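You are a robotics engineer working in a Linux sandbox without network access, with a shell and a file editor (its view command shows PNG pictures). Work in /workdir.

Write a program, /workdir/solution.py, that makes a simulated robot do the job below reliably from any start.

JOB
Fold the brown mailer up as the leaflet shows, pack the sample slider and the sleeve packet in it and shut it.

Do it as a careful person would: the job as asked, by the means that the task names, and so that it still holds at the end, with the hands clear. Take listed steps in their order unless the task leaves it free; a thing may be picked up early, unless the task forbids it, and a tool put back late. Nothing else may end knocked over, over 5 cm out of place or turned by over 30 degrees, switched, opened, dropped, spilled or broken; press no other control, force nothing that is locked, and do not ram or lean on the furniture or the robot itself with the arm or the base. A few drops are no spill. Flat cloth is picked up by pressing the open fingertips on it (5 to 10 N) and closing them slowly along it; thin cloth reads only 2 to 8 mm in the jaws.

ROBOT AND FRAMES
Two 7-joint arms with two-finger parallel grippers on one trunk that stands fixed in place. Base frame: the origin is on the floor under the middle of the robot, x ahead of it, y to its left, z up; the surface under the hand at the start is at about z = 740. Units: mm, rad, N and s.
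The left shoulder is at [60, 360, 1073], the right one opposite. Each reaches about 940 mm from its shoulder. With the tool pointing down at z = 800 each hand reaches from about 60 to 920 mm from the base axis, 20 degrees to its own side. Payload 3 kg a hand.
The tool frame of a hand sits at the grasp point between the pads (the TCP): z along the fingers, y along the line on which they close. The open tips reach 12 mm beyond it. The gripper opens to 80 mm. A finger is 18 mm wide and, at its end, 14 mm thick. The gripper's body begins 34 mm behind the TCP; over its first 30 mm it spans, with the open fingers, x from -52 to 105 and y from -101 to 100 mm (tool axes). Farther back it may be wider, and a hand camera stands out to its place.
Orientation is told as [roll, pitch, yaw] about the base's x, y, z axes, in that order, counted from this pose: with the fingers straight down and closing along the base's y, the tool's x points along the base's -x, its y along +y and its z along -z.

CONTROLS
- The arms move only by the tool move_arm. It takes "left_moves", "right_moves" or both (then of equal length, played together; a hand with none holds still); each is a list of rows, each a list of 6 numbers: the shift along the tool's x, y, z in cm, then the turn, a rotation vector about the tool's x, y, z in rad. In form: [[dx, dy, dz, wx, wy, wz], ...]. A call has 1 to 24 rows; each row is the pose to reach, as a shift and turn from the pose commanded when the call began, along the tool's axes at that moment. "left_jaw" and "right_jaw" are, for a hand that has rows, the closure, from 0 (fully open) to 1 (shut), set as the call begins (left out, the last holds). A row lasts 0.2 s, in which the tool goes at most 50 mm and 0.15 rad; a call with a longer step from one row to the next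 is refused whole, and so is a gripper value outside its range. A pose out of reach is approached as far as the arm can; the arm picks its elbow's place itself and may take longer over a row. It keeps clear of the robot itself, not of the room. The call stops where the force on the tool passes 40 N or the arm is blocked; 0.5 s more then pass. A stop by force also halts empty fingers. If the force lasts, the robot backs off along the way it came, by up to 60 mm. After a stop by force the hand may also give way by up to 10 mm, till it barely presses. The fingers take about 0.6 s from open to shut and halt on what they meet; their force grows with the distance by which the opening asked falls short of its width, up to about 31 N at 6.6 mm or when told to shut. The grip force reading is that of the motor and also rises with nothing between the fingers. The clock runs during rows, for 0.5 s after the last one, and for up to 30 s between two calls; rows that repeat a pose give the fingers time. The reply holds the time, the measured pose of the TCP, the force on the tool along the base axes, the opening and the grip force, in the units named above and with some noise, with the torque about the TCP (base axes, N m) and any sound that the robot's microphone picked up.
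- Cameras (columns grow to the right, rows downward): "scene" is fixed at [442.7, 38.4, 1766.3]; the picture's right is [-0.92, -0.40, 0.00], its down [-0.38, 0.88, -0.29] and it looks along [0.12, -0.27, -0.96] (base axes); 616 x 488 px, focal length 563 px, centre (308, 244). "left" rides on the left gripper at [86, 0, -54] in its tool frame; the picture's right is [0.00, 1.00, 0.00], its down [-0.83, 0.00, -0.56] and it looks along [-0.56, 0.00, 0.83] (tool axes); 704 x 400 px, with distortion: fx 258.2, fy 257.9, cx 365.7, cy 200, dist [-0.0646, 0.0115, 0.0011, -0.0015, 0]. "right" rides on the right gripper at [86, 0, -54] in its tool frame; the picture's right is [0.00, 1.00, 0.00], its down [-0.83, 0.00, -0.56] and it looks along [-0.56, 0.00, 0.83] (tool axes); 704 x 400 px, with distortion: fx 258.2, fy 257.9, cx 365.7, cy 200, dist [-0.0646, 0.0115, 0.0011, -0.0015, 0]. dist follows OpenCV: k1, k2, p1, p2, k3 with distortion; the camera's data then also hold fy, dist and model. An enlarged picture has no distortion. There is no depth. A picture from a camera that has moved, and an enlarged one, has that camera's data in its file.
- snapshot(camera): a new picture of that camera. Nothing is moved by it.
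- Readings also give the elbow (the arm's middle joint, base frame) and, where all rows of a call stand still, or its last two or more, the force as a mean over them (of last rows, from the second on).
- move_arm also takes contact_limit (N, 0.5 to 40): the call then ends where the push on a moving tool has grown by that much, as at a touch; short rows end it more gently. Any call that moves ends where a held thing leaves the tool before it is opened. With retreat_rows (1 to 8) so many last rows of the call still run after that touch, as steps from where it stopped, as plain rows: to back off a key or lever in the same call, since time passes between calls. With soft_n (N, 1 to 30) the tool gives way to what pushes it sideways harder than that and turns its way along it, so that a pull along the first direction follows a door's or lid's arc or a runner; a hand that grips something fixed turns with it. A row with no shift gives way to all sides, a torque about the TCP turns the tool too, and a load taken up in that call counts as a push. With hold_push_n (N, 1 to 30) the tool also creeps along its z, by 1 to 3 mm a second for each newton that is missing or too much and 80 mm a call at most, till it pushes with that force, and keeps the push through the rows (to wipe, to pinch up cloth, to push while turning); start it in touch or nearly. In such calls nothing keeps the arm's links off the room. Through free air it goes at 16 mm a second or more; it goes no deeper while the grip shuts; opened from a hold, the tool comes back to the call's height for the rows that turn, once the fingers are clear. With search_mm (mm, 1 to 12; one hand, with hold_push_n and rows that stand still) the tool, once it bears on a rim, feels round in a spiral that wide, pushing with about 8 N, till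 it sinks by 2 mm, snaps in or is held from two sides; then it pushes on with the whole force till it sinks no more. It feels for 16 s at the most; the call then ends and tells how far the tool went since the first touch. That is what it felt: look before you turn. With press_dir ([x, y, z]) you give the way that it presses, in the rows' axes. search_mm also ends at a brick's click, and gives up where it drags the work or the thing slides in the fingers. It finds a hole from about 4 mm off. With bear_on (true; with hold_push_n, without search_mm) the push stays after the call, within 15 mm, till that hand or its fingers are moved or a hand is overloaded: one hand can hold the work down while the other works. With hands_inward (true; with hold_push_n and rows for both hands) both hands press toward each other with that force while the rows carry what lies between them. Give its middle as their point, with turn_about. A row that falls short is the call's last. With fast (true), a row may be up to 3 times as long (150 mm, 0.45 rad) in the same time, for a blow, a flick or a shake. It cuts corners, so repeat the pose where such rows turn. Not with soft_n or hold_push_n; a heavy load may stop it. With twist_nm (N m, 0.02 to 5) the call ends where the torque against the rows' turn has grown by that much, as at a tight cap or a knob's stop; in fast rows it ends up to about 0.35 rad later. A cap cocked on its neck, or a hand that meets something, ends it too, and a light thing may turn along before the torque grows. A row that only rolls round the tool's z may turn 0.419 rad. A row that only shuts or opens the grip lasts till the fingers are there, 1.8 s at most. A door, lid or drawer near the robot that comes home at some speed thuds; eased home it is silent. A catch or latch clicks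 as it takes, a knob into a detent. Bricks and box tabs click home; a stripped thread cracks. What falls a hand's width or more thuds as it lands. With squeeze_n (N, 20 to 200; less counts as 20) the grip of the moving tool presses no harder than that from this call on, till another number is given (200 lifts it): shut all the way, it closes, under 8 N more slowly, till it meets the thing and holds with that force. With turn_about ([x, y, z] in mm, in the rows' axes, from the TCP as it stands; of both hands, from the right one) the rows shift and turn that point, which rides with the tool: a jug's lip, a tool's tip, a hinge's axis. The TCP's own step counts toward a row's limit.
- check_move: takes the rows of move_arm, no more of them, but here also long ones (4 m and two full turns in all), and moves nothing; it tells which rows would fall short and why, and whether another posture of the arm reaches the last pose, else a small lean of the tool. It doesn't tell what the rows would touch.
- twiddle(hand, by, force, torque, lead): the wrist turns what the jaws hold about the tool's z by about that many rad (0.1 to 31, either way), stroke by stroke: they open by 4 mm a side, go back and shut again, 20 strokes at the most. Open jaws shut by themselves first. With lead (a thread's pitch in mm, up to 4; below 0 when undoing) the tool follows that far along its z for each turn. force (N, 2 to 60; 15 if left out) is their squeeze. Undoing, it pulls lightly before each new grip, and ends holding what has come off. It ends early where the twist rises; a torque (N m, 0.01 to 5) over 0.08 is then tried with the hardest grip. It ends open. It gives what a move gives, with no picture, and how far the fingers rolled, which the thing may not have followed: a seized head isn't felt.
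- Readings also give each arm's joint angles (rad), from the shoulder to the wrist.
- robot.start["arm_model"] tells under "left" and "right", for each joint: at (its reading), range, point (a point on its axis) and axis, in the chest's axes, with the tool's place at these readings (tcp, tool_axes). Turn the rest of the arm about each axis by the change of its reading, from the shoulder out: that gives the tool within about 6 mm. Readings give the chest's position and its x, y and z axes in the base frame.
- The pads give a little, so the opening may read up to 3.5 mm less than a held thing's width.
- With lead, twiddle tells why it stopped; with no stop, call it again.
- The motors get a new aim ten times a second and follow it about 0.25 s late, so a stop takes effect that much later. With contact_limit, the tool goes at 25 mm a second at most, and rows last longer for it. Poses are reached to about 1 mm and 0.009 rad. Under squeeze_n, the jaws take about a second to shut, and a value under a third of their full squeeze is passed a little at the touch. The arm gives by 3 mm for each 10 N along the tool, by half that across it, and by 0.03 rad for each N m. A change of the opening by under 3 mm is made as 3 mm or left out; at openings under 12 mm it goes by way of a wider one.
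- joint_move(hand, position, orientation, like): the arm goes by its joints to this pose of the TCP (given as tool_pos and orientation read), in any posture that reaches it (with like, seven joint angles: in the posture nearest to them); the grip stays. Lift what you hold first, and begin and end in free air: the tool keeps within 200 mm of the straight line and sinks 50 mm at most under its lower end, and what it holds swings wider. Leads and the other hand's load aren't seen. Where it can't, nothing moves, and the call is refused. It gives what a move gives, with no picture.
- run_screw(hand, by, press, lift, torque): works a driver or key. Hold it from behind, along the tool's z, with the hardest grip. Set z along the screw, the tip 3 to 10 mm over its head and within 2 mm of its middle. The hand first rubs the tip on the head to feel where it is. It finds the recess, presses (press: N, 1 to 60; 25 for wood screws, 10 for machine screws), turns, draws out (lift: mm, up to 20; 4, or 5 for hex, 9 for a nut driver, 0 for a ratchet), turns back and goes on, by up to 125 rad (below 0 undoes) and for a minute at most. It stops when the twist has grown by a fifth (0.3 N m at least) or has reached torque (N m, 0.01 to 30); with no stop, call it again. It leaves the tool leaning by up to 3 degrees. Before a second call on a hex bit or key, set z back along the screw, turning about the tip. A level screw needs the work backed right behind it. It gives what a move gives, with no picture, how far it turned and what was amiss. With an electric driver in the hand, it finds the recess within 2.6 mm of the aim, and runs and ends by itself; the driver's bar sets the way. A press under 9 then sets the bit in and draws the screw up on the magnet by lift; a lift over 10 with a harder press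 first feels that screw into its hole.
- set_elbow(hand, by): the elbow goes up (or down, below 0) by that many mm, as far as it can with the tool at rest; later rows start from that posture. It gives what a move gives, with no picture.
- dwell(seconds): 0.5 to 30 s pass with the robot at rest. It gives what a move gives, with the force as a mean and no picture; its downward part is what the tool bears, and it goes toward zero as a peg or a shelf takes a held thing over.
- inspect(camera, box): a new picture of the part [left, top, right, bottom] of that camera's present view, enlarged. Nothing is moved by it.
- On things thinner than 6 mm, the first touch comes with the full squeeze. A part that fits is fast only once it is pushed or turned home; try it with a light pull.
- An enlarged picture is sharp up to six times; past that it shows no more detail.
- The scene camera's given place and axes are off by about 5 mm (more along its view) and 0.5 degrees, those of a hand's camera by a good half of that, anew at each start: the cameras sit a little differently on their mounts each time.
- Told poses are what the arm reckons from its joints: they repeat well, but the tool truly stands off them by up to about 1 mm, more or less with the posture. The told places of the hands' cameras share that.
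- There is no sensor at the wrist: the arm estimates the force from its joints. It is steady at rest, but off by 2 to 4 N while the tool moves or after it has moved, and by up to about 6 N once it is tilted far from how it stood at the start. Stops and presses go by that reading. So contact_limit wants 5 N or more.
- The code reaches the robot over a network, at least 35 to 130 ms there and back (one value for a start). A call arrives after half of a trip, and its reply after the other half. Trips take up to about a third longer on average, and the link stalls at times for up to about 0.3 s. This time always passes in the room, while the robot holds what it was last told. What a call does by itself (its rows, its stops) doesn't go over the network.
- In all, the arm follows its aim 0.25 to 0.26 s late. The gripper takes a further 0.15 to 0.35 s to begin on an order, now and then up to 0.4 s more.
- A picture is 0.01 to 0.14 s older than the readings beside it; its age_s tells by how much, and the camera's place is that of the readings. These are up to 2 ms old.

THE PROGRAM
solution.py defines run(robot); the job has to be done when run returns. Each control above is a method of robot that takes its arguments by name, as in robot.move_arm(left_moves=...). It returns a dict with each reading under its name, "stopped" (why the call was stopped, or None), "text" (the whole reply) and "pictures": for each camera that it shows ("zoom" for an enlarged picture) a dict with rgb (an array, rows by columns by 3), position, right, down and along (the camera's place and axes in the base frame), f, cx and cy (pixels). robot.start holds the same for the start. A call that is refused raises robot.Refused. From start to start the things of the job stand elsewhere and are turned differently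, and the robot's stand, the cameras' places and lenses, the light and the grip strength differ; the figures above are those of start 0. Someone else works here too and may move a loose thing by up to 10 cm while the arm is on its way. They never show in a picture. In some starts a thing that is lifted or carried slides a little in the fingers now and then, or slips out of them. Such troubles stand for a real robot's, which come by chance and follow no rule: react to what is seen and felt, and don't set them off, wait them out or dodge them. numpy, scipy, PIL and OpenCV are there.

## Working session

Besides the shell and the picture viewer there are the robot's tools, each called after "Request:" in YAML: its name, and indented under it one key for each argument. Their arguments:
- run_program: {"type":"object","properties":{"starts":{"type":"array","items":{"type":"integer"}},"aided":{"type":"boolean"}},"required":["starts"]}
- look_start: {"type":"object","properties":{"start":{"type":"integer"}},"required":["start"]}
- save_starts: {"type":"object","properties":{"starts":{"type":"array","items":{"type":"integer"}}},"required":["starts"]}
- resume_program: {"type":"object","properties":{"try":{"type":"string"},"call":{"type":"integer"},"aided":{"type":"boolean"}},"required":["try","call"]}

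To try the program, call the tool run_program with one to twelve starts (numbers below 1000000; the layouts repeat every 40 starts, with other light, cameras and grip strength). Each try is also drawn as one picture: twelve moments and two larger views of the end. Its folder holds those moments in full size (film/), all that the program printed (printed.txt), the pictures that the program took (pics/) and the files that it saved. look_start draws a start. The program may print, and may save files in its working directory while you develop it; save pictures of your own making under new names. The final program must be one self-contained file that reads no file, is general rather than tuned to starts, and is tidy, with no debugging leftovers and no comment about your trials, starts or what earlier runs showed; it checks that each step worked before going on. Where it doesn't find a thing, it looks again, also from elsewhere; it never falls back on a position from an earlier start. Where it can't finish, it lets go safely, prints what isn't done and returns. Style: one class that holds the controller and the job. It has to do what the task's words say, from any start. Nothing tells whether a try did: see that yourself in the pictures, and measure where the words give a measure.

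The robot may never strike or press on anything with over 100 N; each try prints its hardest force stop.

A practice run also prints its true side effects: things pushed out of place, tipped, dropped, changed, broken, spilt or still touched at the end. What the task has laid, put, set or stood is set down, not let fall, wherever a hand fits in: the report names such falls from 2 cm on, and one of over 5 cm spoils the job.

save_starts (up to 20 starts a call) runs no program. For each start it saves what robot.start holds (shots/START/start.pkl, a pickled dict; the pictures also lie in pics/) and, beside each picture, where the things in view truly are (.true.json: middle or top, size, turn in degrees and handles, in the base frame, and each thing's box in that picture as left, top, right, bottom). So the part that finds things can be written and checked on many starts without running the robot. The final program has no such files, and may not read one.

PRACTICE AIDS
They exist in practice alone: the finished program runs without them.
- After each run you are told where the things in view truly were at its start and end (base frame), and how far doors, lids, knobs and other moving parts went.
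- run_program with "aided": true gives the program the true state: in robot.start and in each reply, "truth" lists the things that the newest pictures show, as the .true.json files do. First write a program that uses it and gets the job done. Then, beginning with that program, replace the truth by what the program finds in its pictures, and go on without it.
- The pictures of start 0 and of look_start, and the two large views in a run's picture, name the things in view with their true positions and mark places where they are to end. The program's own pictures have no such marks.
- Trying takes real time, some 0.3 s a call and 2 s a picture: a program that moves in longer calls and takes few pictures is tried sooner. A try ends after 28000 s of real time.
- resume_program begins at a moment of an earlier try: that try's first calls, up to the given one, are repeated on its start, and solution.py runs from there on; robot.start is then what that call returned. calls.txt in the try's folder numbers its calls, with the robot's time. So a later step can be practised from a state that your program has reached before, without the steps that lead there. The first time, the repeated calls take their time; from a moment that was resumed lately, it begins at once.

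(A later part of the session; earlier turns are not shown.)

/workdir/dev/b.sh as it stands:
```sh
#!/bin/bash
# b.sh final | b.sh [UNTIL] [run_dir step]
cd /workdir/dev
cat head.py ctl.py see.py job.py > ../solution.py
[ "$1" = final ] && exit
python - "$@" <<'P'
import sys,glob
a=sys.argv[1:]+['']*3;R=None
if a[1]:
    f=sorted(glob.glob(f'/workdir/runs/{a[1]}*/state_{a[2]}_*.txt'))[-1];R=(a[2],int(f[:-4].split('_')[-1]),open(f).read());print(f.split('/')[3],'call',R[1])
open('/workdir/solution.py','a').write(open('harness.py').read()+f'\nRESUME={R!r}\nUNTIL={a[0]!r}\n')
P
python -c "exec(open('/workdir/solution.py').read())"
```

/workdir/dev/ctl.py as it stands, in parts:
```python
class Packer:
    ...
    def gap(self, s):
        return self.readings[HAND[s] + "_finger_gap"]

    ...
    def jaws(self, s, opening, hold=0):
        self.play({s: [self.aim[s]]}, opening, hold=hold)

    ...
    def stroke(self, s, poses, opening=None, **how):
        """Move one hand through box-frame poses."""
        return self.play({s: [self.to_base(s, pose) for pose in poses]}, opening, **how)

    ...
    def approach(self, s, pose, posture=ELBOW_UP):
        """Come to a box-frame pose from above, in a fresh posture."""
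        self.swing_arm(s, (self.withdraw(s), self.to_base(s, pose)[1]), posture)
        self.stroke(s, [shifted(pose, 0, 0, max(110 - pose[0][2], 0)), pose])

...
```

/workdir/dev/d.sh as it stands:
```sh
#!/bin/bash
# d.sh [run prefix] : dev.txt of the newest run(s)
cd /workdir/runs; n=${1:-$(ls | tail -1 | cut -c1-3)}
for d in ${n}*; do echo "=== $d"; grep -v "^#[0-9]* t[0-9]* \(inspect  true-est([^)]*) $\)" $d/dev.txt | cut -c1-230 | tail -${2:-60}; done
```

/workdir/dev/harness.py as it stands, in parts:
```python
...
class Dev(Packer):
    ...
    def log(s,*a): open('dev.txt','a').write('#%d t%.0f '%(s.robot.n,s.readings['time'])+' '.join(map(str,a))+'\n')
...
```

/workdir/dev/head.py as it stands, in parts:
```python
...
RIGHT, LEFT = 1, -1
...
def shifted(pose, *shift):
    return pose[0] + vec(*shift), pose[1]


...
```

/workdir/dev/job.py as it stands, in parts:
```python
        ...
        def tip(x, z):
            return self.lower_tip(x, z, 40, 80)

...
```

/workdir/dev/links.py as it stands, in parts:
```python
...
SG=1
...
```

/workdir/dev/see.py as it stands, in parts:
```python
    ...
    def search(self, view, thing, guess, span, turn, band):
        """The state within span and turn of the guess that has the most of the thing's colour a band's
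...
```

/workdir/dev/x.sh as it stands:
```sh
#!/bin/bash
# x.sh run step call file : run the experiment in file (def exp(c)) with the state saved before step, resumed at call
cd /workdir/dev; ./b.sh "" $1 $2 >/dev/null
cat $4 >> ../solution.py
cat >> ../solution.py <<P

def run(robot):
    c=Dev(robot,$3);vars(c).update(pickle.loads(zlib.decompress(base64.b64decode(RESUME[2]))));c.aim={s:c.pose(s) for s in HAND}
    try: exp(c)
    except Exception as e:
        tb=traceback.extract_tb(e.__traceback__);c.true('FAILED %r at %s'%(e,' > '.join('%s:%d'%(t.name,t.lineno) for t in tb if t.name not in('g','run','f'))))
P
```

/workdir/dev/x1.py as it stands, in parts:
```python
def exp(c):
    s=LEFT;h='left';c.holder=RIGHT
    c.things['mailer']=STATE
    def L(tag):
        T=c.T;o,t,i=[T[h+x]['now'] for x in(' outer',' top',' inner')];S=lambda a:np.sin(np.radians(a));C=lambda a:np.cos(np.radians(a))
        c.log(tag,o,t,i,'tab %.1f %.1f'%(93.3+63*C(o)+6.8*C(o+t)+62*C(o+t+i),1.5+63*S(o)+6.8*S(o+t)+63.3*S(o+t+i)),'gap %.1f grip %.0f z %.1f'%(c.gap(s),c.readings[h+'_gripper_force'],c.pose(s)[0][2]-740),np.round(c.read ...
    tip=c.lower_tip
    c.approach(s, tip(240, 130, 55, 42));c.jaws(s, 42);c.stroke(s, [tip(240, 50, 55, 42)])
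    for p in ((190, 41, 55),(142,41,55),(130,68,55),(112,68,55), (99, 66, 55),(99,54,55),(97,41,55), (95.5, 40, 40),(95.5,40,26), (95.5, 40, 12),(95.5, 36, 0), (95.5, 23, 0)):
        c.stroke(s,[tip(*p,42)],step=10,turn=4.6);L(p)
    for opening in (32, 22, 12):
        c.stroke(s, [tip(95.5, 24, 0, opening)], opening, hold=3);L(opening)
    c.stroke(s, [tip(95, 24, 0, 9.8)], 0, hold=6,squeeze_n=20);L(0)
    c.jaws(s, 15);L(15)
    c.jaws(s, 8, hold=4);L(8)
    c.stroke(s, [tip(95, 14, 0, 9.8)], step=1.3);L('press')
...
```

Request:
resume_program:
  try: "runs/066_start24"
  call: 219
  aided: true

```text
start 24: the program ran to its end; ended at 472 s after 25 calls; force stops 0; side effects: sample box front is still touched; sample box left side is still touched; sample box left inner is still touched; picture: runs/069_start24/film.png
truly, at the start (base frame, mm): brown mailer middle [459.0, -36.0, 741.0], turned -96.0 degrees; sample slider middle [354.0, 345.0, 749.0], turned 176.0 degrees; brown mailer inside top [463.0, -37.0, 743.0], turned -96.0 degrees; sleeve packet middle [625.0, -344.0, 749.0], turned 163.0 degrees; brown mailer left inner wall middle [480.0, 157.0, 741.0], turned to 0.0 degrees (shut 90.0, open 0.0); brown mailer left wall top middle [476.0, 123.0, 741.0], turned to 0.0 degrees (shut 90.0, open 0.0); brown mailer right back ear middle [531.0, -158.0, 741.0], turned to 0.0 degrees (shut 90.0, open 0.0); brown mailer left outer wall middle [473.0, 88.0, 741.0], turned to -0.0 degrees (shut 90.0, open 0.0); brown mailer left back ear middle [555.0, 68.0, 741.0], turned to 0.0 degrees (shut 90.0, open 0.0); brown mailer right lid wing middle [617.0, -159.0, 741.0], turned to 0.0 degrees (shut 90.0, open 0.0); brown mailer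 right wall top middle [442.0, -195.0, 741.0], turned to 0.0 degrees (shut 90.0, open 0.0); brown mailer right outer wall middle [446.0, -161.0, 741.0], turned to -0.0 degrees (shut 90.0, open 0.0); brown mailer right inner wall middle [439.0, -229.0, 741.0], turned to 0.0 degrees (shut 90.0, open 0.0); brown mailer left lid wing middle [639.0, 50.0, 741.0], turned to 0.0 degrees (shut 90.0, open 0.0); brown mailer left front ear middle [388.0, 86.0, 741.0], turned to -0.0 degrees (shut 90.0, open 0.0); brown mailer back wall middle [544.0, -45.0, 741.0], turned to -0.0 degrees (shut 90.0, open 0.0)
truly, at the end (base frame, mm): brown mailer middle [428.0, 0.0, 741.0], turned -90.0 degrees; brown mailer inside top [432.0, 0.0, 743.0], turned -90.0 degrees; sleeve packet middle [625.0, -344.0, 749.0], turned 163.0 degrees; brown mailer left inner wall middle [428.0, 80.0, 776.0], turned to 91.3 degrees (shut 90.0, open 0.0); brown mailer left outer wall middle [428.0, 93.0, 773.0], turned to 90.1 degrees (shut 90.0, open 0.0); brown mailer left wall top middle [428.0, 89.0, 805.0], turned to 77.3 degrees (shut 90.0, open 0.0); brown mailer left front ear middle [397.0, 89.0, 772.0], turned to 89.6 degrees (shut 90.0, open 0.0); brown mailer left back ear middle [459.0, 90.0, 772.0], turned to 89.6 degrees (shut 90.0, open 0.0); brown mailer right inner wall middle [429.0, -87.0, 774.0], turned to 94.8 degrees (shut 90.0, open 0.0); brown mailer right wall top middle [429.0, -91.0, 805.0], turned to 84.5 degrees (shut 90.0, open 0.0); brown mailer right outer wall middle [429.0, -94.0, 773.0], turned to 89.6 degrees (shut 90.0, open 0.0); brown mailer front wall middle [374.0, -1.0, 773.0], turned to 89.3 degrees (shut 90.0, open 0.0); brown mailer left lid wing middle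 [486.0, 105.0, 857.0], turned to 0.1 degrees (shut 90.0, open 0.0); brown mailer back wall middle [483.0, 0.0, 773.0], turned to 88.2 degrees (shut 90.0, open 0.0); brown mailer lid middle [487.0, 0.0, 857.0], turned to -1.1 degrees (shut 90.0, open 0.0); brown mailer right lid wing middle [488.0, -105.0, 857.0], turned to -1.2 degrees (shut 90.0, open 0.0)
truly, parts that move: brown mailer left inner wall turns from 90 (shut) to 0 (open) degrees: 0 at the start, 0 to 91.3 on the way, 91.3 at the end; brown mailer left wall top turns from 90 (shut) to 0 (open) degrees: 0 at the start, 0 to 99.6 on the way, 77.3 at the end; brown mailer right back ear turns from 90 (shut) to 0 (open) degrees: 0 at the start, 0 to 0 on the way, 0 at the end; brown mailer left outer wall turns from 90 (shut) to 0 (open) degrees: -0 at the start, -0 to 90.4 on the way, 90.1 at the end; brown mailer left back ear turns from 90 (shut) to 0 (open) degrees: 0 at the start, 0 to 90.1 on the way, 89.6 at the end; brown mailer right lid wing turns from 90 (shut) to 0 (open) degrees: 0 at the start, -1.2 to 0 on the way, -1.2 at the end; brown mailer right wall top turns from 90 (shut) to 0 (open) degrees: 0 at the start, 0 to 84.5 on the way, 84.5 at the end; brown mailer right outer wall turns from 90 (shut) to 0 (open) degrees: -0 at the start, -0 to 89.6 on the way, 89.6 at the end
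```

```bash
cd /workdir; dev/d.sh "" 60
```

```text
=== 069_start24
#225 t445 (190, 41, 55) 53.6 1.3 1.4 tab 169.0 110.4 gap 41.9 grip 0 z 65.1 [-2 -4  1] [-2 -2 10]
#226 t447 (142, 41, 55) 80.5 1.3 1.4 tab 112.0 133.2 gap 41.9 grip 0 z 65.7 [-1 -1  0] [-2 -2  8]
#227 t448 (130, 68, 55) 87.3 2.9 2.3 tab 93.5 134.5 gap 41.9 grip 0 z 92.3 [-1 -3  0] [-2 -2  9]
#228 t449 (112, 68, 55) 90.4 9.7 8.1 tab 72.3 131.3 gap 41.6 grip 0 z 92.2 [-1 -2  1] [-2 -2  9]
#229 t450 (99, 66, 55) 90.4 19.0 13.1 tab 57.3 124.3 gap 41.6 grip 0 z 90.2 [-1 -1  2] [-2 -3 10]
#230 t451 (99, 54, 55) 90.4 29.7 12.1 tab 47.8 117.3 gap 42.6 grip 1 z 79.5 [-2 -4  5] [-1 -2  9]
#231 t452 (97, 41, 55) 90.4 53.3 11.4 tab 31.1 95.2 gap 42.9 grip 2 z 67.0 [-3 -5  5] [ 0 -1  7]
#232 t454 (95.5, 40, 40) 90.4 78.5 8.7 tab 24.2 68.5 gap 42.2 grip 0 z 63.6 [-2 -2  4] [-1 -2  9]
#233 t455 (95.5, 40, 26) 90.4 93.1 8.0 tab 25.3 51.5 gap 42.2 grip 0 z 61.2 [-1  0  4] [-1 -3  8]
#234 t456 (95.5, 40, 12) 90.4 99.4 14.0 tab 29.4 37.8 gap 42.2 grip 1 z 57.6 [-2  1  3] [-1 -2  8]
#235 t459 (95.5, 36, 0) 90.4 99.6 28.3 tab 37.5 24.1 gap 42.6 grip 1 z 50.1 [-1  2  5] [-1 -1  8]
#236 t460 (95.5, 23, 0) 90.4 99.5 39.9 tab 46.1 15.0 gap 42.9 grip 2 z 36.5 [0 2 5] [-1 -3  9]
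#237 t462   ! stopped in row 4 (left hand): the held thing left the tool; the commanded pose is now the measured one
#238 t462 32 90.4 99.2 51.5 tab 56.2 7.9 gap 31.7 grip 2 z 36.3 [ 0 -1  2] [ 0 -2  0]
#239 t464 22 90.0 98.8 60.8 tab 65.0 4.1 gap 24.0 grip 5 z 36.3 [ 0 -1 -1] [ 0 -2  0]
#240 t465 12 89.0 87.1 78.2 tab 70.8 4.0 gap 19.5 grip 18 z 37.8 [-1 -4  4] [1 1 0]
#241 t467 0 89.0 86.0 79.8 tab 71.4 4.0 gap 19.2 grip 16 z 37.7 [ 0 -4  4] [ 0  1 -1]
#242 t468 15 89.0 85.4 80.6 tab 71.6 4.0 gap 19.2 grip 12 z 37.9 [-1 -4  3] [ 0  2 -1]
#243 t470 8 89.5 79.3 89.0 tab 74.1 3.9 gap 17.0 grip 18 z 37.9 [-2 -3  5] [ 1  1 -2]
#244 t472 press 90.1 77.3 91.3 tab 74.4 3.9 gap 17.0 grip 17 z 37.7 [-6  0 27] [ 0  0 -1]
```

```bash
cd /workdir; cat > dev/rl3.py <<'P'
import sys,json,numpy as np,re,glob
for d in sorted(sum((glob.glob(f'/workdir/runs/{a}*') for a in sys.argv[1:]),[])):
    L={r['n']:r for r in map(json.loads,open(d+'/log.txt'))};txt=open(d+'/dev.txt').read()
    for m in re.finditer(r'#(\d+) t\d+ (square_up 1|raise_side -1) (true-est\S+ \S+ \S+ \S+)',txt):
        n=int(m[1]);h='right' if 'square' in m[2] else 'left';T={};out=[]
        for k in sorted(L):
            r=L[k];T.update(r['truth'])
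            if n+6<=k<=n+9: out.append('(%.0f %.0f %.0f g%.0f z%.0f)'%(*[T[h+x] for x in(' outer',' top',' inner')],r[h+'_finger_gap'],r[h+'_tool_pos'][2]-740))
            if k==n+6: w='b%.1f f%.1f ears %.0f %.0f'%(T['back'],T['front'],T[h+' front ear'],T[h+' back ear'])
        if out: print(d.split('/')[-1][:11],h[0],m[3][8:],w,*out)
P
python dev/rl3.py 062 064 066
```

```text
062_start29 r (2.8 0.1 z2 -0.2) b87.5 f91.4 ears 90 93 (90 71 38 g42 z60) (90 70 73 g42 z36) (90 75 80 g31 z35) (90 80 86 g21 z35)
062_start29 l (-1.2 -1.7 z2 -0.8) b88.1 f89.8 ears 91 93 (90 98 8 g42 z59) (90 99 43 g42 z35) (90 99 54 g30 z35) (89 84 80 g22 z36)
064_start16 r (0.3 -2.4 z2 0.3) b86.9 f91.2 ears 90 93 (90 98 8 g42 z60) (90 99 44 g42 z36) (90 99 53 g32 z36) (89 97 64 g23 z36)
064_start16 l (-0.5 -0.2 z2 0.3) b88.1 f89.9 ears 93 93 (90 98 8 g42 z60) (90 99 44 g42 z36) (90 99 52 g32 z36) (89 98 63 g24 z35)
064_start24 r (-0.7 1.9 z2 -0.7) b87.6 f91.3 ears 91 91 (89 73 38 g42 z60) (88 80 66 g42 z35) (88 78 76 g33 z36) (89 75 89 g22 z35)
064_start24 l (-1.1 0.5 z2 0.1) b88.1 f89.8 ears 0 89 (0 27 0 g42 z69)
066_start18 r (-1.4 -0.8 z2 -0.3) b87.8 f91.4 ears 90 94 (90 70 41 g42 z61) (88 80 66 g42 z36) (88 78 77 g32 z36) (89 75 91 g23 z36)
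066_start20 r (2.8 -1.1 z2 -0.2) b87.1 f91.2 ears 90 92 (90 97 8 g42 z60) (90 99 41 g43 z36) (90 99 54 g31 z35) (90 92 70 g23 z36)
066_start20 l (-0.7 0.1 z2 -0.4) b88.0 f90.0 ears 92 93 (90 97 8 g42 z60) (89 98 43 g42 z36) (90 99 52 g32 z36) (89 98 62 g24 z35)
066_start24 r (-1.3 1.6 z2 -0.6) b85.5 f90.9 ears 93 92 (90 96 10 g42 z61) (90 98 46 g42 z36) (90 98 55 g33 z35) (89 96 66 g23 z36)
066_start24 l (-0.6 0.8 z2 -0.4) b88.1 f89.8 ears 92 93 (90 98 8 g42 z59) (90 99 42 g42 z36) (90 99 52 g31 z36) (90 98 62 g24 z36)
066_start25 r (2.7 -0.8 z2 0.2) b86.8 f91.3 ears 90 93 (90 69 42 g42 z60) (89 75 68 g42 z35) (89 73 81 g31 z35) (89 77 87 g23 z36)
066_start25 l (-1.6 -1.4 z1 0.2) b88.0 f89.9 ears 91 92 (90 98 8 g42 z60) (90 99 43 g42 z36) (90 99 52 g32 z36) (89 98 62 g24 z36)
066_start32 r (-1.0 0.6 z2 0.3) b87.1 f91.4 ears 90 92 (90 70 42 g42 z60) (88 79 66 g42 z36) (88 78 78 g32 z36) (89 75 91 g22 z35)
066_start32 l (-0.3 -0.4 z2 0.3) b88.1 f89.8 ears 91 93 (90 97 8 g42 z60) (90 98 43 g42 z35) (90 99 52 g32 z36) (89 98 63 g24 z36)
066_start36 r (2.6 0.5 z2 -0.5) b88.2 f91.4 ears 90 92 (90 71 38 g42 z60) (88 70 74 g43 z36) (90 74 79 g31 z36) (90 78 87 g21 z35)
066_start36 l (0.5 -1.0 z2 -0.5) b88.4 f89.9 ears 90 91 (90 98 8 g42 z60) (90 99 44 g42 z36) (89 98 53 g32 z36) (89 98 64 g23 z36)
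066_start39 r (0.6 -0.6 z2 -0.0) b87.9 f91.4 ears 90 92 (90 71 40 g42 z60) (88 77 67 g42 z36) (88 76 78 g31 z36) (89 74 92 g21 z36)
066_start39 l (-1.2 0.3 z2 -0.2) b88.1 f90.0 ears 92 92 (90 98 8 g42 z60) (90 99 42 g42 z36) (90 99 54 g30 z35) (90 89 75 g22 z36)
```

```bash
cd /workdir/dev; python - <<'P'
s=open('x1.py').read()
a=s.index("    c.approach");b=s.index("STATE={")
s=s[:a]+'''    c.aim[RIGHT]=shifted(c.aim[RIGHT],0,0,-3.3)
    c.approach(s, tip(240, 130, 55, 42));c.jaws(s, 42);c.stroke(s, [tip(240, 50, 55, 42)])
    c.stroke(s, [tip(*p, 42) for p in ((190, 41, 55), (96, 41, 55), (95.5, 40, 40), (95.5, 40, 12),(95.5, 36, 0), (95.5, 23, 0))], step=10, turn=4.6);L('swept')
    for opening in (32, 22):
        c.stroke(s, [tip(95.5, 23, 0, opening)], opening, hold=3);L(opening)
    c.stroke(s, [tip(95, 23, 0, 16)], 0, hold=6,squeeze_n=20);L(0)
    for a in (2,4,6,8):
        c.stroke(s, [tip(95, 23, a, c.gap(s))],hold=1);L(('rock',a))
    c.stroke(s, [tip(95, 23, 0, 9.8)],turn=2);L('back')
    c.stroke(s, [tip(95, 14, 0, 9.8)], step=1.3);L('press')
'''+s[b:]
open('x1.py','w').write(s)
P
./x.sh 066_start24 left_side 219 x1.py
```

```text
(no output)
```

Request:
resume_program:
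  try: "runs/066_start24"
  call: 219
  aided: true

```text
start 24: the program ran to its end; ended at 466 s after 16 calls; force stops 0; side effects: sample box front is still touched; sample box left side is still touched; sample box left inner is still touched; picture: runs/070_start24/film.png
truly, at the start (base frame, mm): brown mailer middle [459.0, -36.0, 741.0], turned -96.0 degrees; sample slider middle [354.0, 345.0, 749.0], turned 176.0 degrees; brown mailer inside top [463.0, -37.0, 743.0], turned -96.0 degrees; sleeve packet middle [625.0, -344.0, 749.0], turned 163.0 degrees; brown mailer left inner wall middle [480.0, 157.0, 741.0], turned to 0.0 degrees (shut 90.0, open 0.0); brown mailer left wall top middle [476.0, 123.0, 741.0], turned to 0.0 degrees (shut 90.0, open 0.0); brown mailer right back ear middle [531.0, -158.0, 741.0], turned to 0.0 degrees (shut 90.0, open 0.0); brown mailer left outer wall middle [473.0, 88.0, 741.0], turned to -0.0 degrees (shut 90.0, open 0.0); brown mailer left back ear middle [555.0, 68.0, 741.0], turned to 0.0 degrees (shut 90.0, open 0.0); brown mailer right lid wing middle [617.0, -159.0, 741.0], turned to 0.0 degrees (shut 90.0, open 0.0); brown mailer right wall top middle [442.0, -195.0, 741.0], turned to 0.0 degrees (shut 90.0, open 0.0); brown mailer right outer wall middle [446.0, -161.0, 741.0], turned to -0.0 degrees (shut 90.0, open 0.0); brown mailer right inner wall middle [439.0, -229.0, 741.0], turned to 0.0 degrees (shut 90.0, open 0.0); brown mailer left lid wing middle [639.0, 50.0, 741.0], turned to 0.0 degrees (shut 90.0, open 0.0); brown mailer left front ear middle [388.0, 86.0, 741.0], turned to -0.0 degrees (shut 90.0, open 0.0); brown mailer back wall middle [544.0, -45.0, 741.0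], turned to -0.0 degrees (shut 90.0, open 0.0)
truly, at the end (base frame, mm): brown mailer middle [428.0, -2.0, 741.0], turned -90.0 degrees; brown mailer inside top [432.0, -2.0, 743.0], turned -90.0 degrees; sleeve packet middle [625.0, -344.0, 749.0], turned 163.0 degrees; brown mailer left inner wall middle [428.0, 85.0, 775.0], turned to 99.9 degrees (shut 90.0, open 0.0); brown mailer left outer wall middle [428.0, 91.0, 773.0], turned to 90.4 degrees (shut 90.0, open 0.0); brown mailer left wall top middle [428.0, 88.0, 805.0], turned to 80.4 degrees (shut 90.0, open 0.0); brown mailer left front ear middle [397.0, 88.0, 772.0], turned to 90.0 degrees (shut 90.0, open 0.0); brown mailer left back ear middle [459.0, 88.0, 772.0], turned to 90.0 degrees (shut 90.0, open 0.0); brown mailer right inner wall middle [429.0, -88.0, 774.0], turned to 94.8 degrees (shut 90.0, open 0.0); brown mailer right wall top middle [429.0, -92.0, 805.0], turned to 84.5 degrees (shut 90.0, open 0.0); brown mailer right outer wall middle [429.0, -95.0, 773.0], turned to 89.6 degrees (shut 90.0, open 0.0); brown mailer front wall middle [374.0, -2.0, 773.0], turned to 89.1 degrees (shut 90.0, open 0.0); brown mailer left lid wing middle [485.0, 104.0, 857.0], turned to 0.1 degrees (shut 90.0, open 0.0); brown mailer back wall middle [483.0, -1.0, 773.0], turned to 88.5 degrees (shut 90.0, open 0.0); brown mailer lid middle [486.0, -1.0, 857.0], turned to -1.1 degrees (shut 90.0, open 0.0); brown mailer right lid wing middle [487.0, -107.0, 857.0], turned to -1.2 degrees (shut 90.0, open 0.0)
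truly, parts that move: brown mailer left inner wall turns from 90 (shut) to 0 (open) degrees: 0 at the start, 0 to 109.2 on the way, 99.9 at the end; brown mailer left wall top turns from 90 (shut) to 0 (open) degrees: 0 at the start, 0 to 99.2 on the way, 80.4 at the end; brown mailer right back ear turns from 90 (shut) to 0 (open) degrees: 0 at the start, 0 to 0 on the way, 0 at the end; brown mailer left outer wall turns from 90 (shut) to 0 (open) degrees: -0 at the start, -0 to 90.5 on the way, 90.4 at the end; brown mailer left back ear turns from 90 (shut) to 0 (open) degrees: 0 at the start, 0 to 93 on the way, 90 at the end; brown mailer right lid wing turns from 90 (shut) to 0 (open) degrees: 0 at the start, -1.2 to 0 on the way, -1.2 at the end; brown mailer right wall top turns from 90 (shut) to 0 (open) degrees: 0 at the start, 0 to 84.5 on the way, 84.5 at the end; brown mailer right outer wall turns from 90 (shut) to 0 (open) degrees: -0 at the start, -0 to 89.6 on the way, 89.6 at the end
```

```bash
cd /workdir; dev/d.sh "" 60
```

```text
=== 070_start24
#226 t452 swept 90.1 99.0 41.6 tab 47.2 14.4 gap 42.2 grip 0 z 35.7 [-1  0  3] [-2 -2  9]
#227 t454 32 90.4 99.2 51.8 tab 56.5 7.8 gap 31.4 grip 3 z 35.9 [-1  2  3] [-3 -1  8]
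#228 t455 22 89.6 98.4 61.7 tab 65.5 4.2 gap 24.0 grip 5 z 35.6 [-1 -3 -1] [-2 -1  8]
#229 t457 0 89.2 88.9 75.3 tab 69.7 4.1 gap 20.5 grip 17 z 36.6 [-1 -1  2] [-1 -1  7]
#230 t459 ('rock', 2) 90.4 77.3 90.7 tab 73.7 3.9 gap 17.3 grip 19 z 36.8 [-2  5  5] [-1 -2  7]
#231 t460 ('rock', 4) 90.1 72.9 98.7 tab 77.7 3.9 gap 14.4 grip 14 z 37.0 [-1  5  4] [-2 -3  8]
#232 t461 ('rock', 6) 89.5 71.1 103.4 tab 81.0 3.8 gap 12.5 grip 20 z 37.2 [1 1 5] [ 0 -2  6]
#233 t462 ('rock', 8) 89.9 69.4 109.2 tab 85.4 3.6 gap 11.5 grip 20 z 37.3 [0 0 6] [-1 -2  7]
#234 t464 back 89.9 76.8 103.5 tab 87.0 2.8 gap 9.3 grip 21 z 36.4 [-2  3  6] [-1 -2  6]
#235 t466   ! heard: click, click
#235 t466 press 90.4 80.4 99.9 tab 86.9 2.3 gap 9.3 grip 20 z 35.8 [-6  7 25] [ 0 -2  6]
```

```bash
cd /workdir; cat dev/arm.py | cut -c1-200 | head -40; cat dev/links.py | head -30 | cut -c1-200; python - <<'P'
import json,glob,re,numpy as np
for d in sorted(glob.glob('/workdir/runs/066*')+glob.glob('/workdir/runs/064*')):
    m=re.search(r'#(\d+) t\d+ == right_ears',open(d+'/dev.txt').read())
    if not m: continue
    L={r['n']:r for r in map(json.loads,open(d+'/log.txt'))}
    r=L.get(int(m[1])+12) or L[max(L)]
    print(d[-11:],r['n'],np.round(r['left_tool_pos']),np.round(r['left_joint angles'],1),np.round(r['left_elbow']),'|',np.round(r['right_tool_pos']),np.round(r['right_joint angles'],1),np.round(r['right_elbow']))
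P
```

```text
class Arm:
    def __init__(s,model,chest):
        s.m={k:np.array(v,float) for k,v in model.items()};s.chest=np.array(chest,float)
    def fk(s,q):
        m=s.m;R=np.eye(3);t=s.chest.copy();P=[];A=[]
        for p,a,d in zip(m['point'],m['axis'],q-m['at']):
            P.append(R@p+t);A.append(R@a);Q=Rot.from_rotvec(a*d).as_matrix();t=t+R@(p-Q@p);R=R@Q
        return np.array(P),np.array(A),R@m['tcp']+t,R@m['tool_axes'].T
    def ik(s,p,R,q,fix=None,n=60):
        q=np.array(q,float);lo,hi=s.m['range'].T
        for _ in range(n):
            P,A,t,T=s.fk(q);e=np.r_[(p-t)/300,Rot.from_matrix(R@T.T).as_rotvec()]
            if np.abs(e).max()<1e-3: return q
            J=np.vstack([np.cross(A,t-P).T/300,A.T])
            if fix is not None: J[:,fix]=0
            d=J.T@np.linalg.solve(J@J.T+1e-3*np.eye(6),e);q=np.clip(q+d*min(1,.4/np.abs(d).max()),lo,hi)
        return None
import sys,json,glob,re,pickle
exec(open('/workdir/dev/lib.py').read());exec(open('/workdir/dev/arm.py').read())
s=pickle.load(open('/workdir/shots/6/start.pkl','rb'))
ARM={h:Arm(s['arm_model'][h],s['chest position']) for h in('left','right')}
def chain(h,q):
    P,A,t,R=ARM[h].fk(np.array(q));j6=P[4];top=t-R[:,2]*210
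    return P[3],j6,top,t,A[5],R
def capsules(h,q):
    e,w,top,t,a6,R=chain(h,q)
    u=(w-e)/np.linalg.norm(w-e)
    return [(e,w,60),(w-u*150+a6*SG*60,w+a6*SG*80,50),(w,top,55),(top-R[:,2]*70,t-R[:,2]*105,52),(t-R[:,2]*65-R[:,1]*75,t-R[:,2]*65+R[:,1]*75,33)]
SG=1
def gap(ql,qr):
    best=(1e9,)
    T=np.linspace(0,1,12)[:,None]
    for i,(a,b,r) in enumerate(capsules('left',ql)):
        for j,(c,d,r2) in enumerate(capsules('right',qr)):
            D=np.linalg.norm((a+(b-a)*T)[:,None]-(c+(d-c)*T)[None],axis=2).min()-r-r2
            best=min(best,(round(D),i,j))
    return best
if __name__=='__main__':
    d=glob.glob('/workdir/runs/%03d_*'%int(sys.argv[1]))[0]
    for l in open(d+'/log.txt').readlines()[-int(sys.argv[2]):]:
        r=json.loads(l);g=[]
        for SG in(1,-1): g.append(gap(r['left_joint angles'],r['right_joint angles']))
        print('%.0f'%r['time'],g,*['%s w%s top%s a6%s'%(h[0],*[np.round(v,k).tolist() for v,k in zip([chain(h,r[h+'_joint angles'])[i] for i in(1,2,4)],(0,0,1))]) for h in('left','right')])
064_start16 163 [516.  70. 771.] [ 0.3  0.5  0.2  2.3 -0.4  0.2 -0.7] [ 281.  282. 1301.] | [ 611. -101.  781.] [ 1.1  0.8 -0.5  2.1  1.   0.1 -0.2] [ 219. -137. 1251.]
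064_start24 135 [368.  71. 771.] [ 0.8  0.4 -0.   2.7  0.2 -0.  -0.9] [ 193.  225. 1339.] | [ 458. -103.  781.] [ 1.1  0.5 -0.3  2.5  0.8 -0.2  0.1] [ 178. -168. 1309.]
066_start12 178 [411.  73. 771.] [ 0.8  0.4 -0.1  2.6  0.4  0.  -1.2] [ 201.  218. 1331.] | [ 502. -219.  818.] [ 0.5  0.4  0.1  2.6  1.  -0.3 -0.5] [ 223. -269. 1341.]
066_start18 139 [371.  75. 771.] [ 0.8  0.4 -0.   2.7  0.3 -0.  -1.1] [ 191.  224. 1339.] | [ 449. -222.  817.] [ 0.   0.4  0.6  2.7  1.2 -0.5 -0.6] [ 239. -311. 1342.]
066_start20 187 [367.  73. 771.] [ 0.8  0.4 -0.   2.7  0.2 -0.  -0.9] [ 192.  225. 1339.] | [ 459. -220.  818.] [ 0.1  0.4  0.5  2.7  1.1 -0.4 -0.6] [ 232. -304. 1345.]
066_start24 137 [368.  73. 771.] [ 0.8  0.4 -0.   2.7  0.2 -0.  -1. ] [ 192.  224. 1339.] | [ 453. -225.  818.] [-0.   0.4  0.7  2.7  1.1 -0.5 -0.6] [ 241. -318. 1342.]
066_start25 172 [466.  74. 771.] [ 0.8  0.5 -0.1  2.4  0.4  0.1 -1.3] [ 221.  218. 1319.] | [ 546. -222.  817.] [ 0.7  0.4 -0.2  2.5  0.6 -0.2 -0.2] [ 228. -253. 1331.]
066_start32 152 [369.  73. 771.] [ 0.8  0.4 -0.   2.7  0.3 -0.  -1. ] [ 191.  223. 1339.] | [ 453. -225.  818.] [ 0.   0.4  0.6  2.7  1.1 -0.4 -0.6] [ 234. -308. 1344.]
066_start36 140 [369.  74. 771.] [ 0.8  0.4 -0.   2.7  0.2 -0.  -1. ] [ 192.  225. 1339.] | [ 458. -218.  818.] [ 0.1  0.4  0.5  2.7  1.1 -0.4 -0.6] [ 231. -303. 1345.]
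066_start39 137 [369.  74. 771.] [ 0.8  0.4 -0.   2.7  0.3 -0.  -1.1] [ 191.  223. 1339.] | [ 451. -222.  818.] [ 0.   0.4  0.6  2.7  1.1 -0.4 -0.6] [ 235. -309. 1344.]
```

View /workdir/runs/066_start12/film.png

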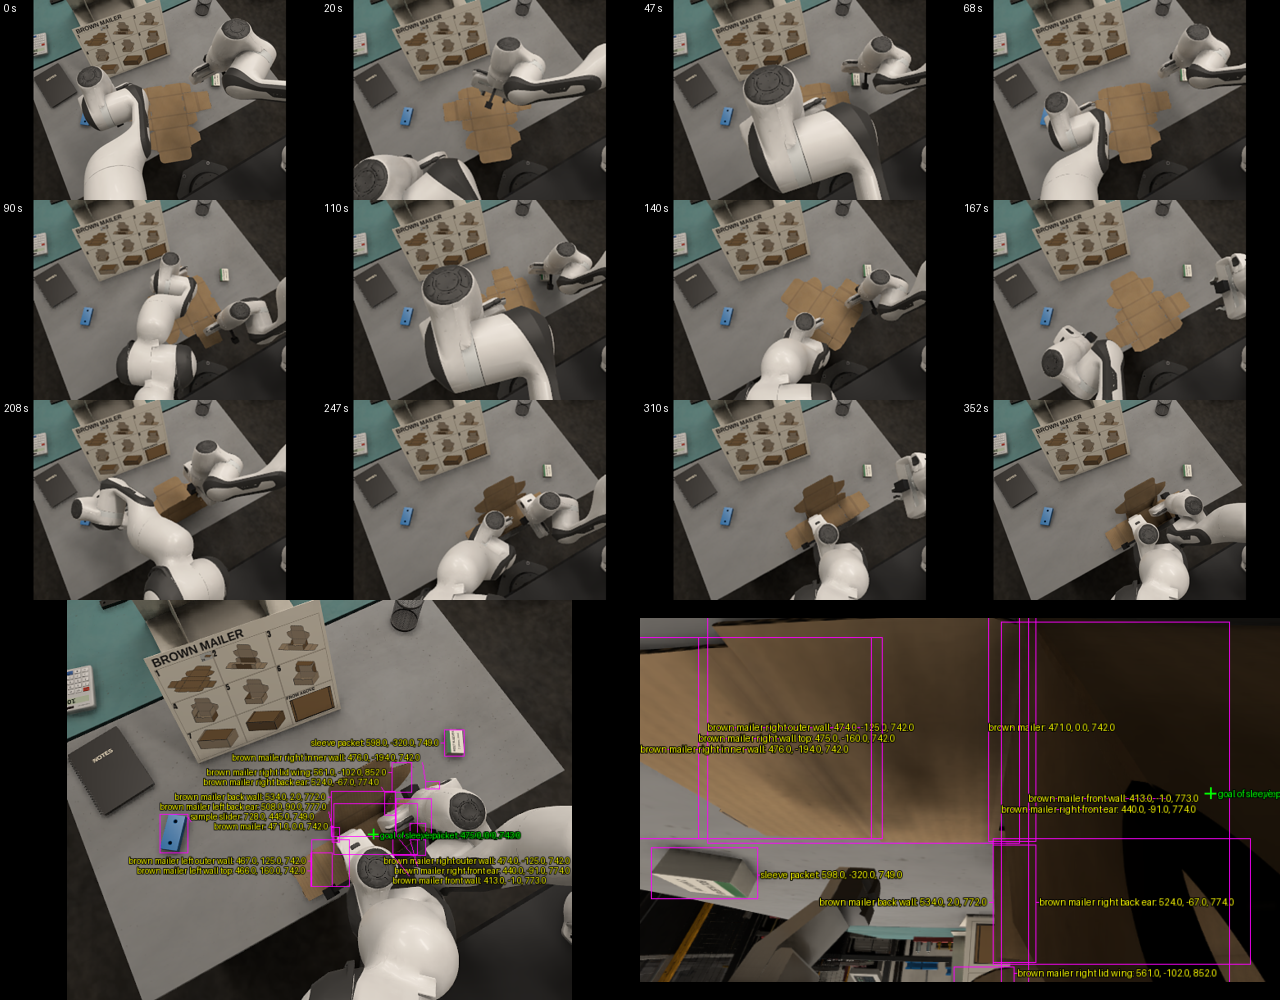

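```bash
cd /workdir/dev; cat > clr.py <<'P'
import sys
A=sys.argv[1:];__name__='x';exec(open('/workdir/dev/links.py').read())
for d in sorted(sum((glob.glob(f'/workdir/runs/{a}*') for a in A),[])):
    txt=open(d+'/dev.txt').read();steps=[(int(a),b) for a,b in re.findall(r'#(\d+) t\d+ == (\w+)',txt)];out={}
    for r in map(json.loads,open(d+'/log.txt')):
        if np.linalg.norm(np.subtract(r['left_tool_pos'],r['right_tool_pos']))>330: continue
        g=[]
        for SG in(1,-1): g.append(gap(r['left_joint angles'],r['right_joint angles']))
        st=[s for s in steps if s[0]<=r['n']]
        if not st: continue
        k=st[-1][1];v=(g[0][0],g[1][0],'%d%d/%d%d'%(*g[0][1:],*g[1][1:]),r['n']-st[-1][0])
        if k not in out or v[0]<out[k][0]: out[k]=v
    print(d.split('/')[-1][9:],' '.join('%s %d,%d(%s@%d)'%(k[:7],*v) for k,v in out.items() if min(v[:2])<45))
P
python clr.py 066 064_start16; tail -1 ../runs/066_start12/log.txt | python -c "
import sys,json;r=json.loads(sys.stdin.read());print(r['right_tool_pos'],r['right_joint angles'],r['right_elbow'])"; python links.py 66 1 >/dev/null
```

```text
16 raise_w 61,39(44/11@18) left_ea 32,32(43/43@5) right_e -4,37(31/44@12) right_s 15,15(44/44@32) left_si 10,10(44/44@34) shut 39,84(41/40@9)
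0 raise_w 18,13(03/11@17)
1 raise_w 33,13(03/11@17)
10 raise_w 21,15(03/11@16)
12 raise_w 27,20(03/11@17) left_ea 30,30(43/43@5) right_e 30,30(34/34@5)
18 raise_w 33,12(03/11@16) left_ea 30,30(43/43@5) right_e 29,36(31/44@14) right_s 14,14(44/44@32)
20 raise_w 33,13(03/11@17) left_ea 30,30(43/43@5) right_e 29,36(31/44@14) right_s 12,12(44/44@32) left_si 10,10(44/44@34)
24 raise_w 40,11(03/11@17) left_ea 31,31(43/43@5) right_e 32,32(34/34@5) right_s 17,17(44/44@31) left_si 11,11(44/44@34)
25 raise_w 32,32(03/03@17) left_ea 29,29(44/44@5) right_e 29,29(34/34@5) right_s 13,13(44/44@32) left_si 9,9(44/44@34)
32 raise_w 44,14(03/11@17) left_ea 31,31(43/43@5) right_e 33,33(34/34@5) right_s 15,15(44/44@32) left_si 12,12(44/44@34)
36 raise_w 40,13(03/11@17) left_ea 30,30(43/43@6) right_e 29,29(34/34@6) right_s 14,14(44/44@31) left_si 10,10(44/44@34)
38 raise_w 28,28(03/03@17)
39 raise_w 40,12(03/11@17) left_ea 31,31(43/43@5) right_e 32,32(34/34@5) right_s 13,13(44/44@32) left_si 10,10(44/44@34)
[500.1, -103.6, 781.3] [1.052, 0.55, -0.326, 2.459, 0.66, -0.155, 0.105] [197.9, -171.9, 1301.9]
```

```bash
cd /workdir; python - <<'P'
import json,glob,re,numpy as np
for d in sorted(glob.glob('/workdir/runs/066*')+glob.glob('/workdir/runs/06[24]*')):
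    T={};prev=None;out=[]
    for r in map(json.loads,open(d+'/log.txt')):
        for k in('mailer','slider','packet'):
            v=r['truth'].get(k)
            if v is None: continue
            if k in T and np.hypot(v[0]-T[k][0],v[1]-T[k][1])>8:
                near=min(np.hypot(r[h+'_tool_pos'][0]-v[0],r[h+'_tool_pos'][1]-v[1])+max(r[h+'_tool_pos'][2]-850,0) for h in('left','right'))
                if near>(35 if k!='mailer' else 215): out.append('%s n%d t%.0f %s->%s'%(k,r['n'],r['time'],T[k],v))
            T[k]=v
    print(d[-11:],*out,sep='\n    ')
P
head -22 runs/066_start39/dev.txt | cut -c1-150;  head -12 runs/066_start18/dev.txt | cut -c1-150
```

```text
062_start16
062_start24
062_start29
    slider n89 t169 [526.0, 282.0, 749.0, 151.0]->[496.0, 291.0, 749.0, 140.0]
    slider n318 t623 [430.0, 36.0, 752.0, -178.0]->[525.0, 1.0, 752.0, 93.0]
    packet n318 t623 [436.0, -30.0, 752.0, 2.0]->[459.0, -5.0, 753.0, -87.0]
064_start16
    packet n160 t317 [683.0, -305.0, 749.0, -42.0]->[688.0, -274.0, 749.0, -40.0]
    slider n355 t705 [587.0, 28.0, 752.0, -1.0]->[617.0, -4.0, 752.0, -91.0]
    packet n355 t705 [586.0, -40.0, 752.0, -1.0]->[549.0, -3.0, 753.0, -90.0]
064_start24
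/066_start0
/066_start1
066_start10
066_start12
066_start18
    packet n137 t275 [537.0, -288.0, 749.0, 17.0]->[525.0, -247.0, 749.0, 17.0]
066_start20
    packet n60 t96 [530.0, -297.0, 749.0, 69.0]->[531.0, -338.0, 749.0, 72.0]
    packet n61 t98 [531.0, -338.0, 749.0, 72.0]->[534.0, -388.0, 749.0, 77.0]
    slider n383 t716 [434.0, 36.0, 752.0, -179.0]->[524.0, -3.0, 752.0, 91.0]
    packet n383 t716 [432.0, -30.0, 752.0, 1.0]->[458.0, -1.0, 753.0, -89.0]
066_start24
066_start25
    slider n365 t710 [529.0, 36.0, 752.0, 0.0]->[560.0, -1.0, 752.0, -90.0]
    packet n365 t710 [530.0, -31.0, 752.0, 0.0]->[493.0, -2.0, 752.0, -91.0]
066_start32
    slider n346 t667 [434.0, 32.0, 752.0, 179.0]->[525.0, -3.0, 752.0, 90.0]
    packet n346 t667 [433.0, -36.0, 752.0, 179.0]->[457.0, -2.0, 752.0, 89.0]
066_start36
    slider n332 t643 [430.0, 39.0, 752.0, -178.0]->[522.0, 0.0, 752.0, 93.0]
    packet n332 t643 [433.0, -28.0, 753.0, 3.0]->[456.0, -3.0, 752.0, -87.0]
066_start38
066_start39
#0 t0 == prepare edge None
#5 t5 survey mailer true-est(-6.5 -1.8 z1 0.4) 
#20 t37 calibrate  true-est(-6.5 -1.8 z1 0.4) 
#20 t37 == lay_out edge 291.0
#23 t40 survey mailer slider packet true-est(-0.2 0.1 z1 0.4) 
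#29 t53 pick_up slider true-est(-0.2 0.1 z1 0.4) 
#31 t57   ! stopped in row 5 (left hand): the force on the tool changed by as much as was asked; the commanded pose now lies on the row's line, as far
#35 t62 survey mailer slider packet true-est(-0.2 0.1 z1 0.4) 
#48 t82 herd 0 true-est(-54.2 -38.0 z2 13.3) 
#51 t85 survey mailer slider packet true-est(0.1 -0.1 z2 0.5) 
#51 t85 == raise_walls edge 291.0
#59 t99     look  share 1.00
#59 t99 inspect  true-est(-0.4 0.1 z2 0.4) 
#73 t129 pinch 1 front wall true-est(0.6 1.1 z2 0.4) front=88
#91 t169     look front=90(90) back=68(69) share 0.74
#91 t169 inspect  true-est(-0.7 0.1 z2 0.7) back=69
#91 t169 raise_walls  true-est(-0.7 0.1 z2 0.7) 
#91 t169 == left_ears edge 291.0
#111 t227     look Lfe=91(91) Lbe=91(92) share 0.75
#111 t227 inspect  true-est(-0.5 0.8 z2 0.5) Lbe=92 Lfe=91
#118 t240 pinch -1 front wall true-est(-0.5 0.8 z1 0.5) front=84
#121 t245 hand_over  true-est(-0.5 0.8 z1 0.5) 
#0 t0 == prepare edge None
#5 t5 survey mailer true-est(-1.1 -6.9 z1 -0.1) 
#20 t36 calibrate  true-est(-1.1 -6.9 z1 -0.1) 
#20 t36 == lay_out edge 345.0
#23 t41 survey mailer slider packet true-est(-0.4 0.2 z1 0.0) 
#29 t53 pick_up packet true-est(-0.4 0.2 z1 0.0) 
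#35 t60 survey mailer slider packet true-est(-0.3 0.4 z1 0.0) 
#51 t83 herd 0 true-est(56.2 -88.6 z2 26.1) 
#54 t86 survey mailer slider packet true-est(-1.0 0.5 z2 -0.2) 
#54 t86 == raise_walls edge 345.0
#62 t101     look  share 1.00
#62 t101 inspect  true-est(0.6 0.2 z2 -0.1) 
```

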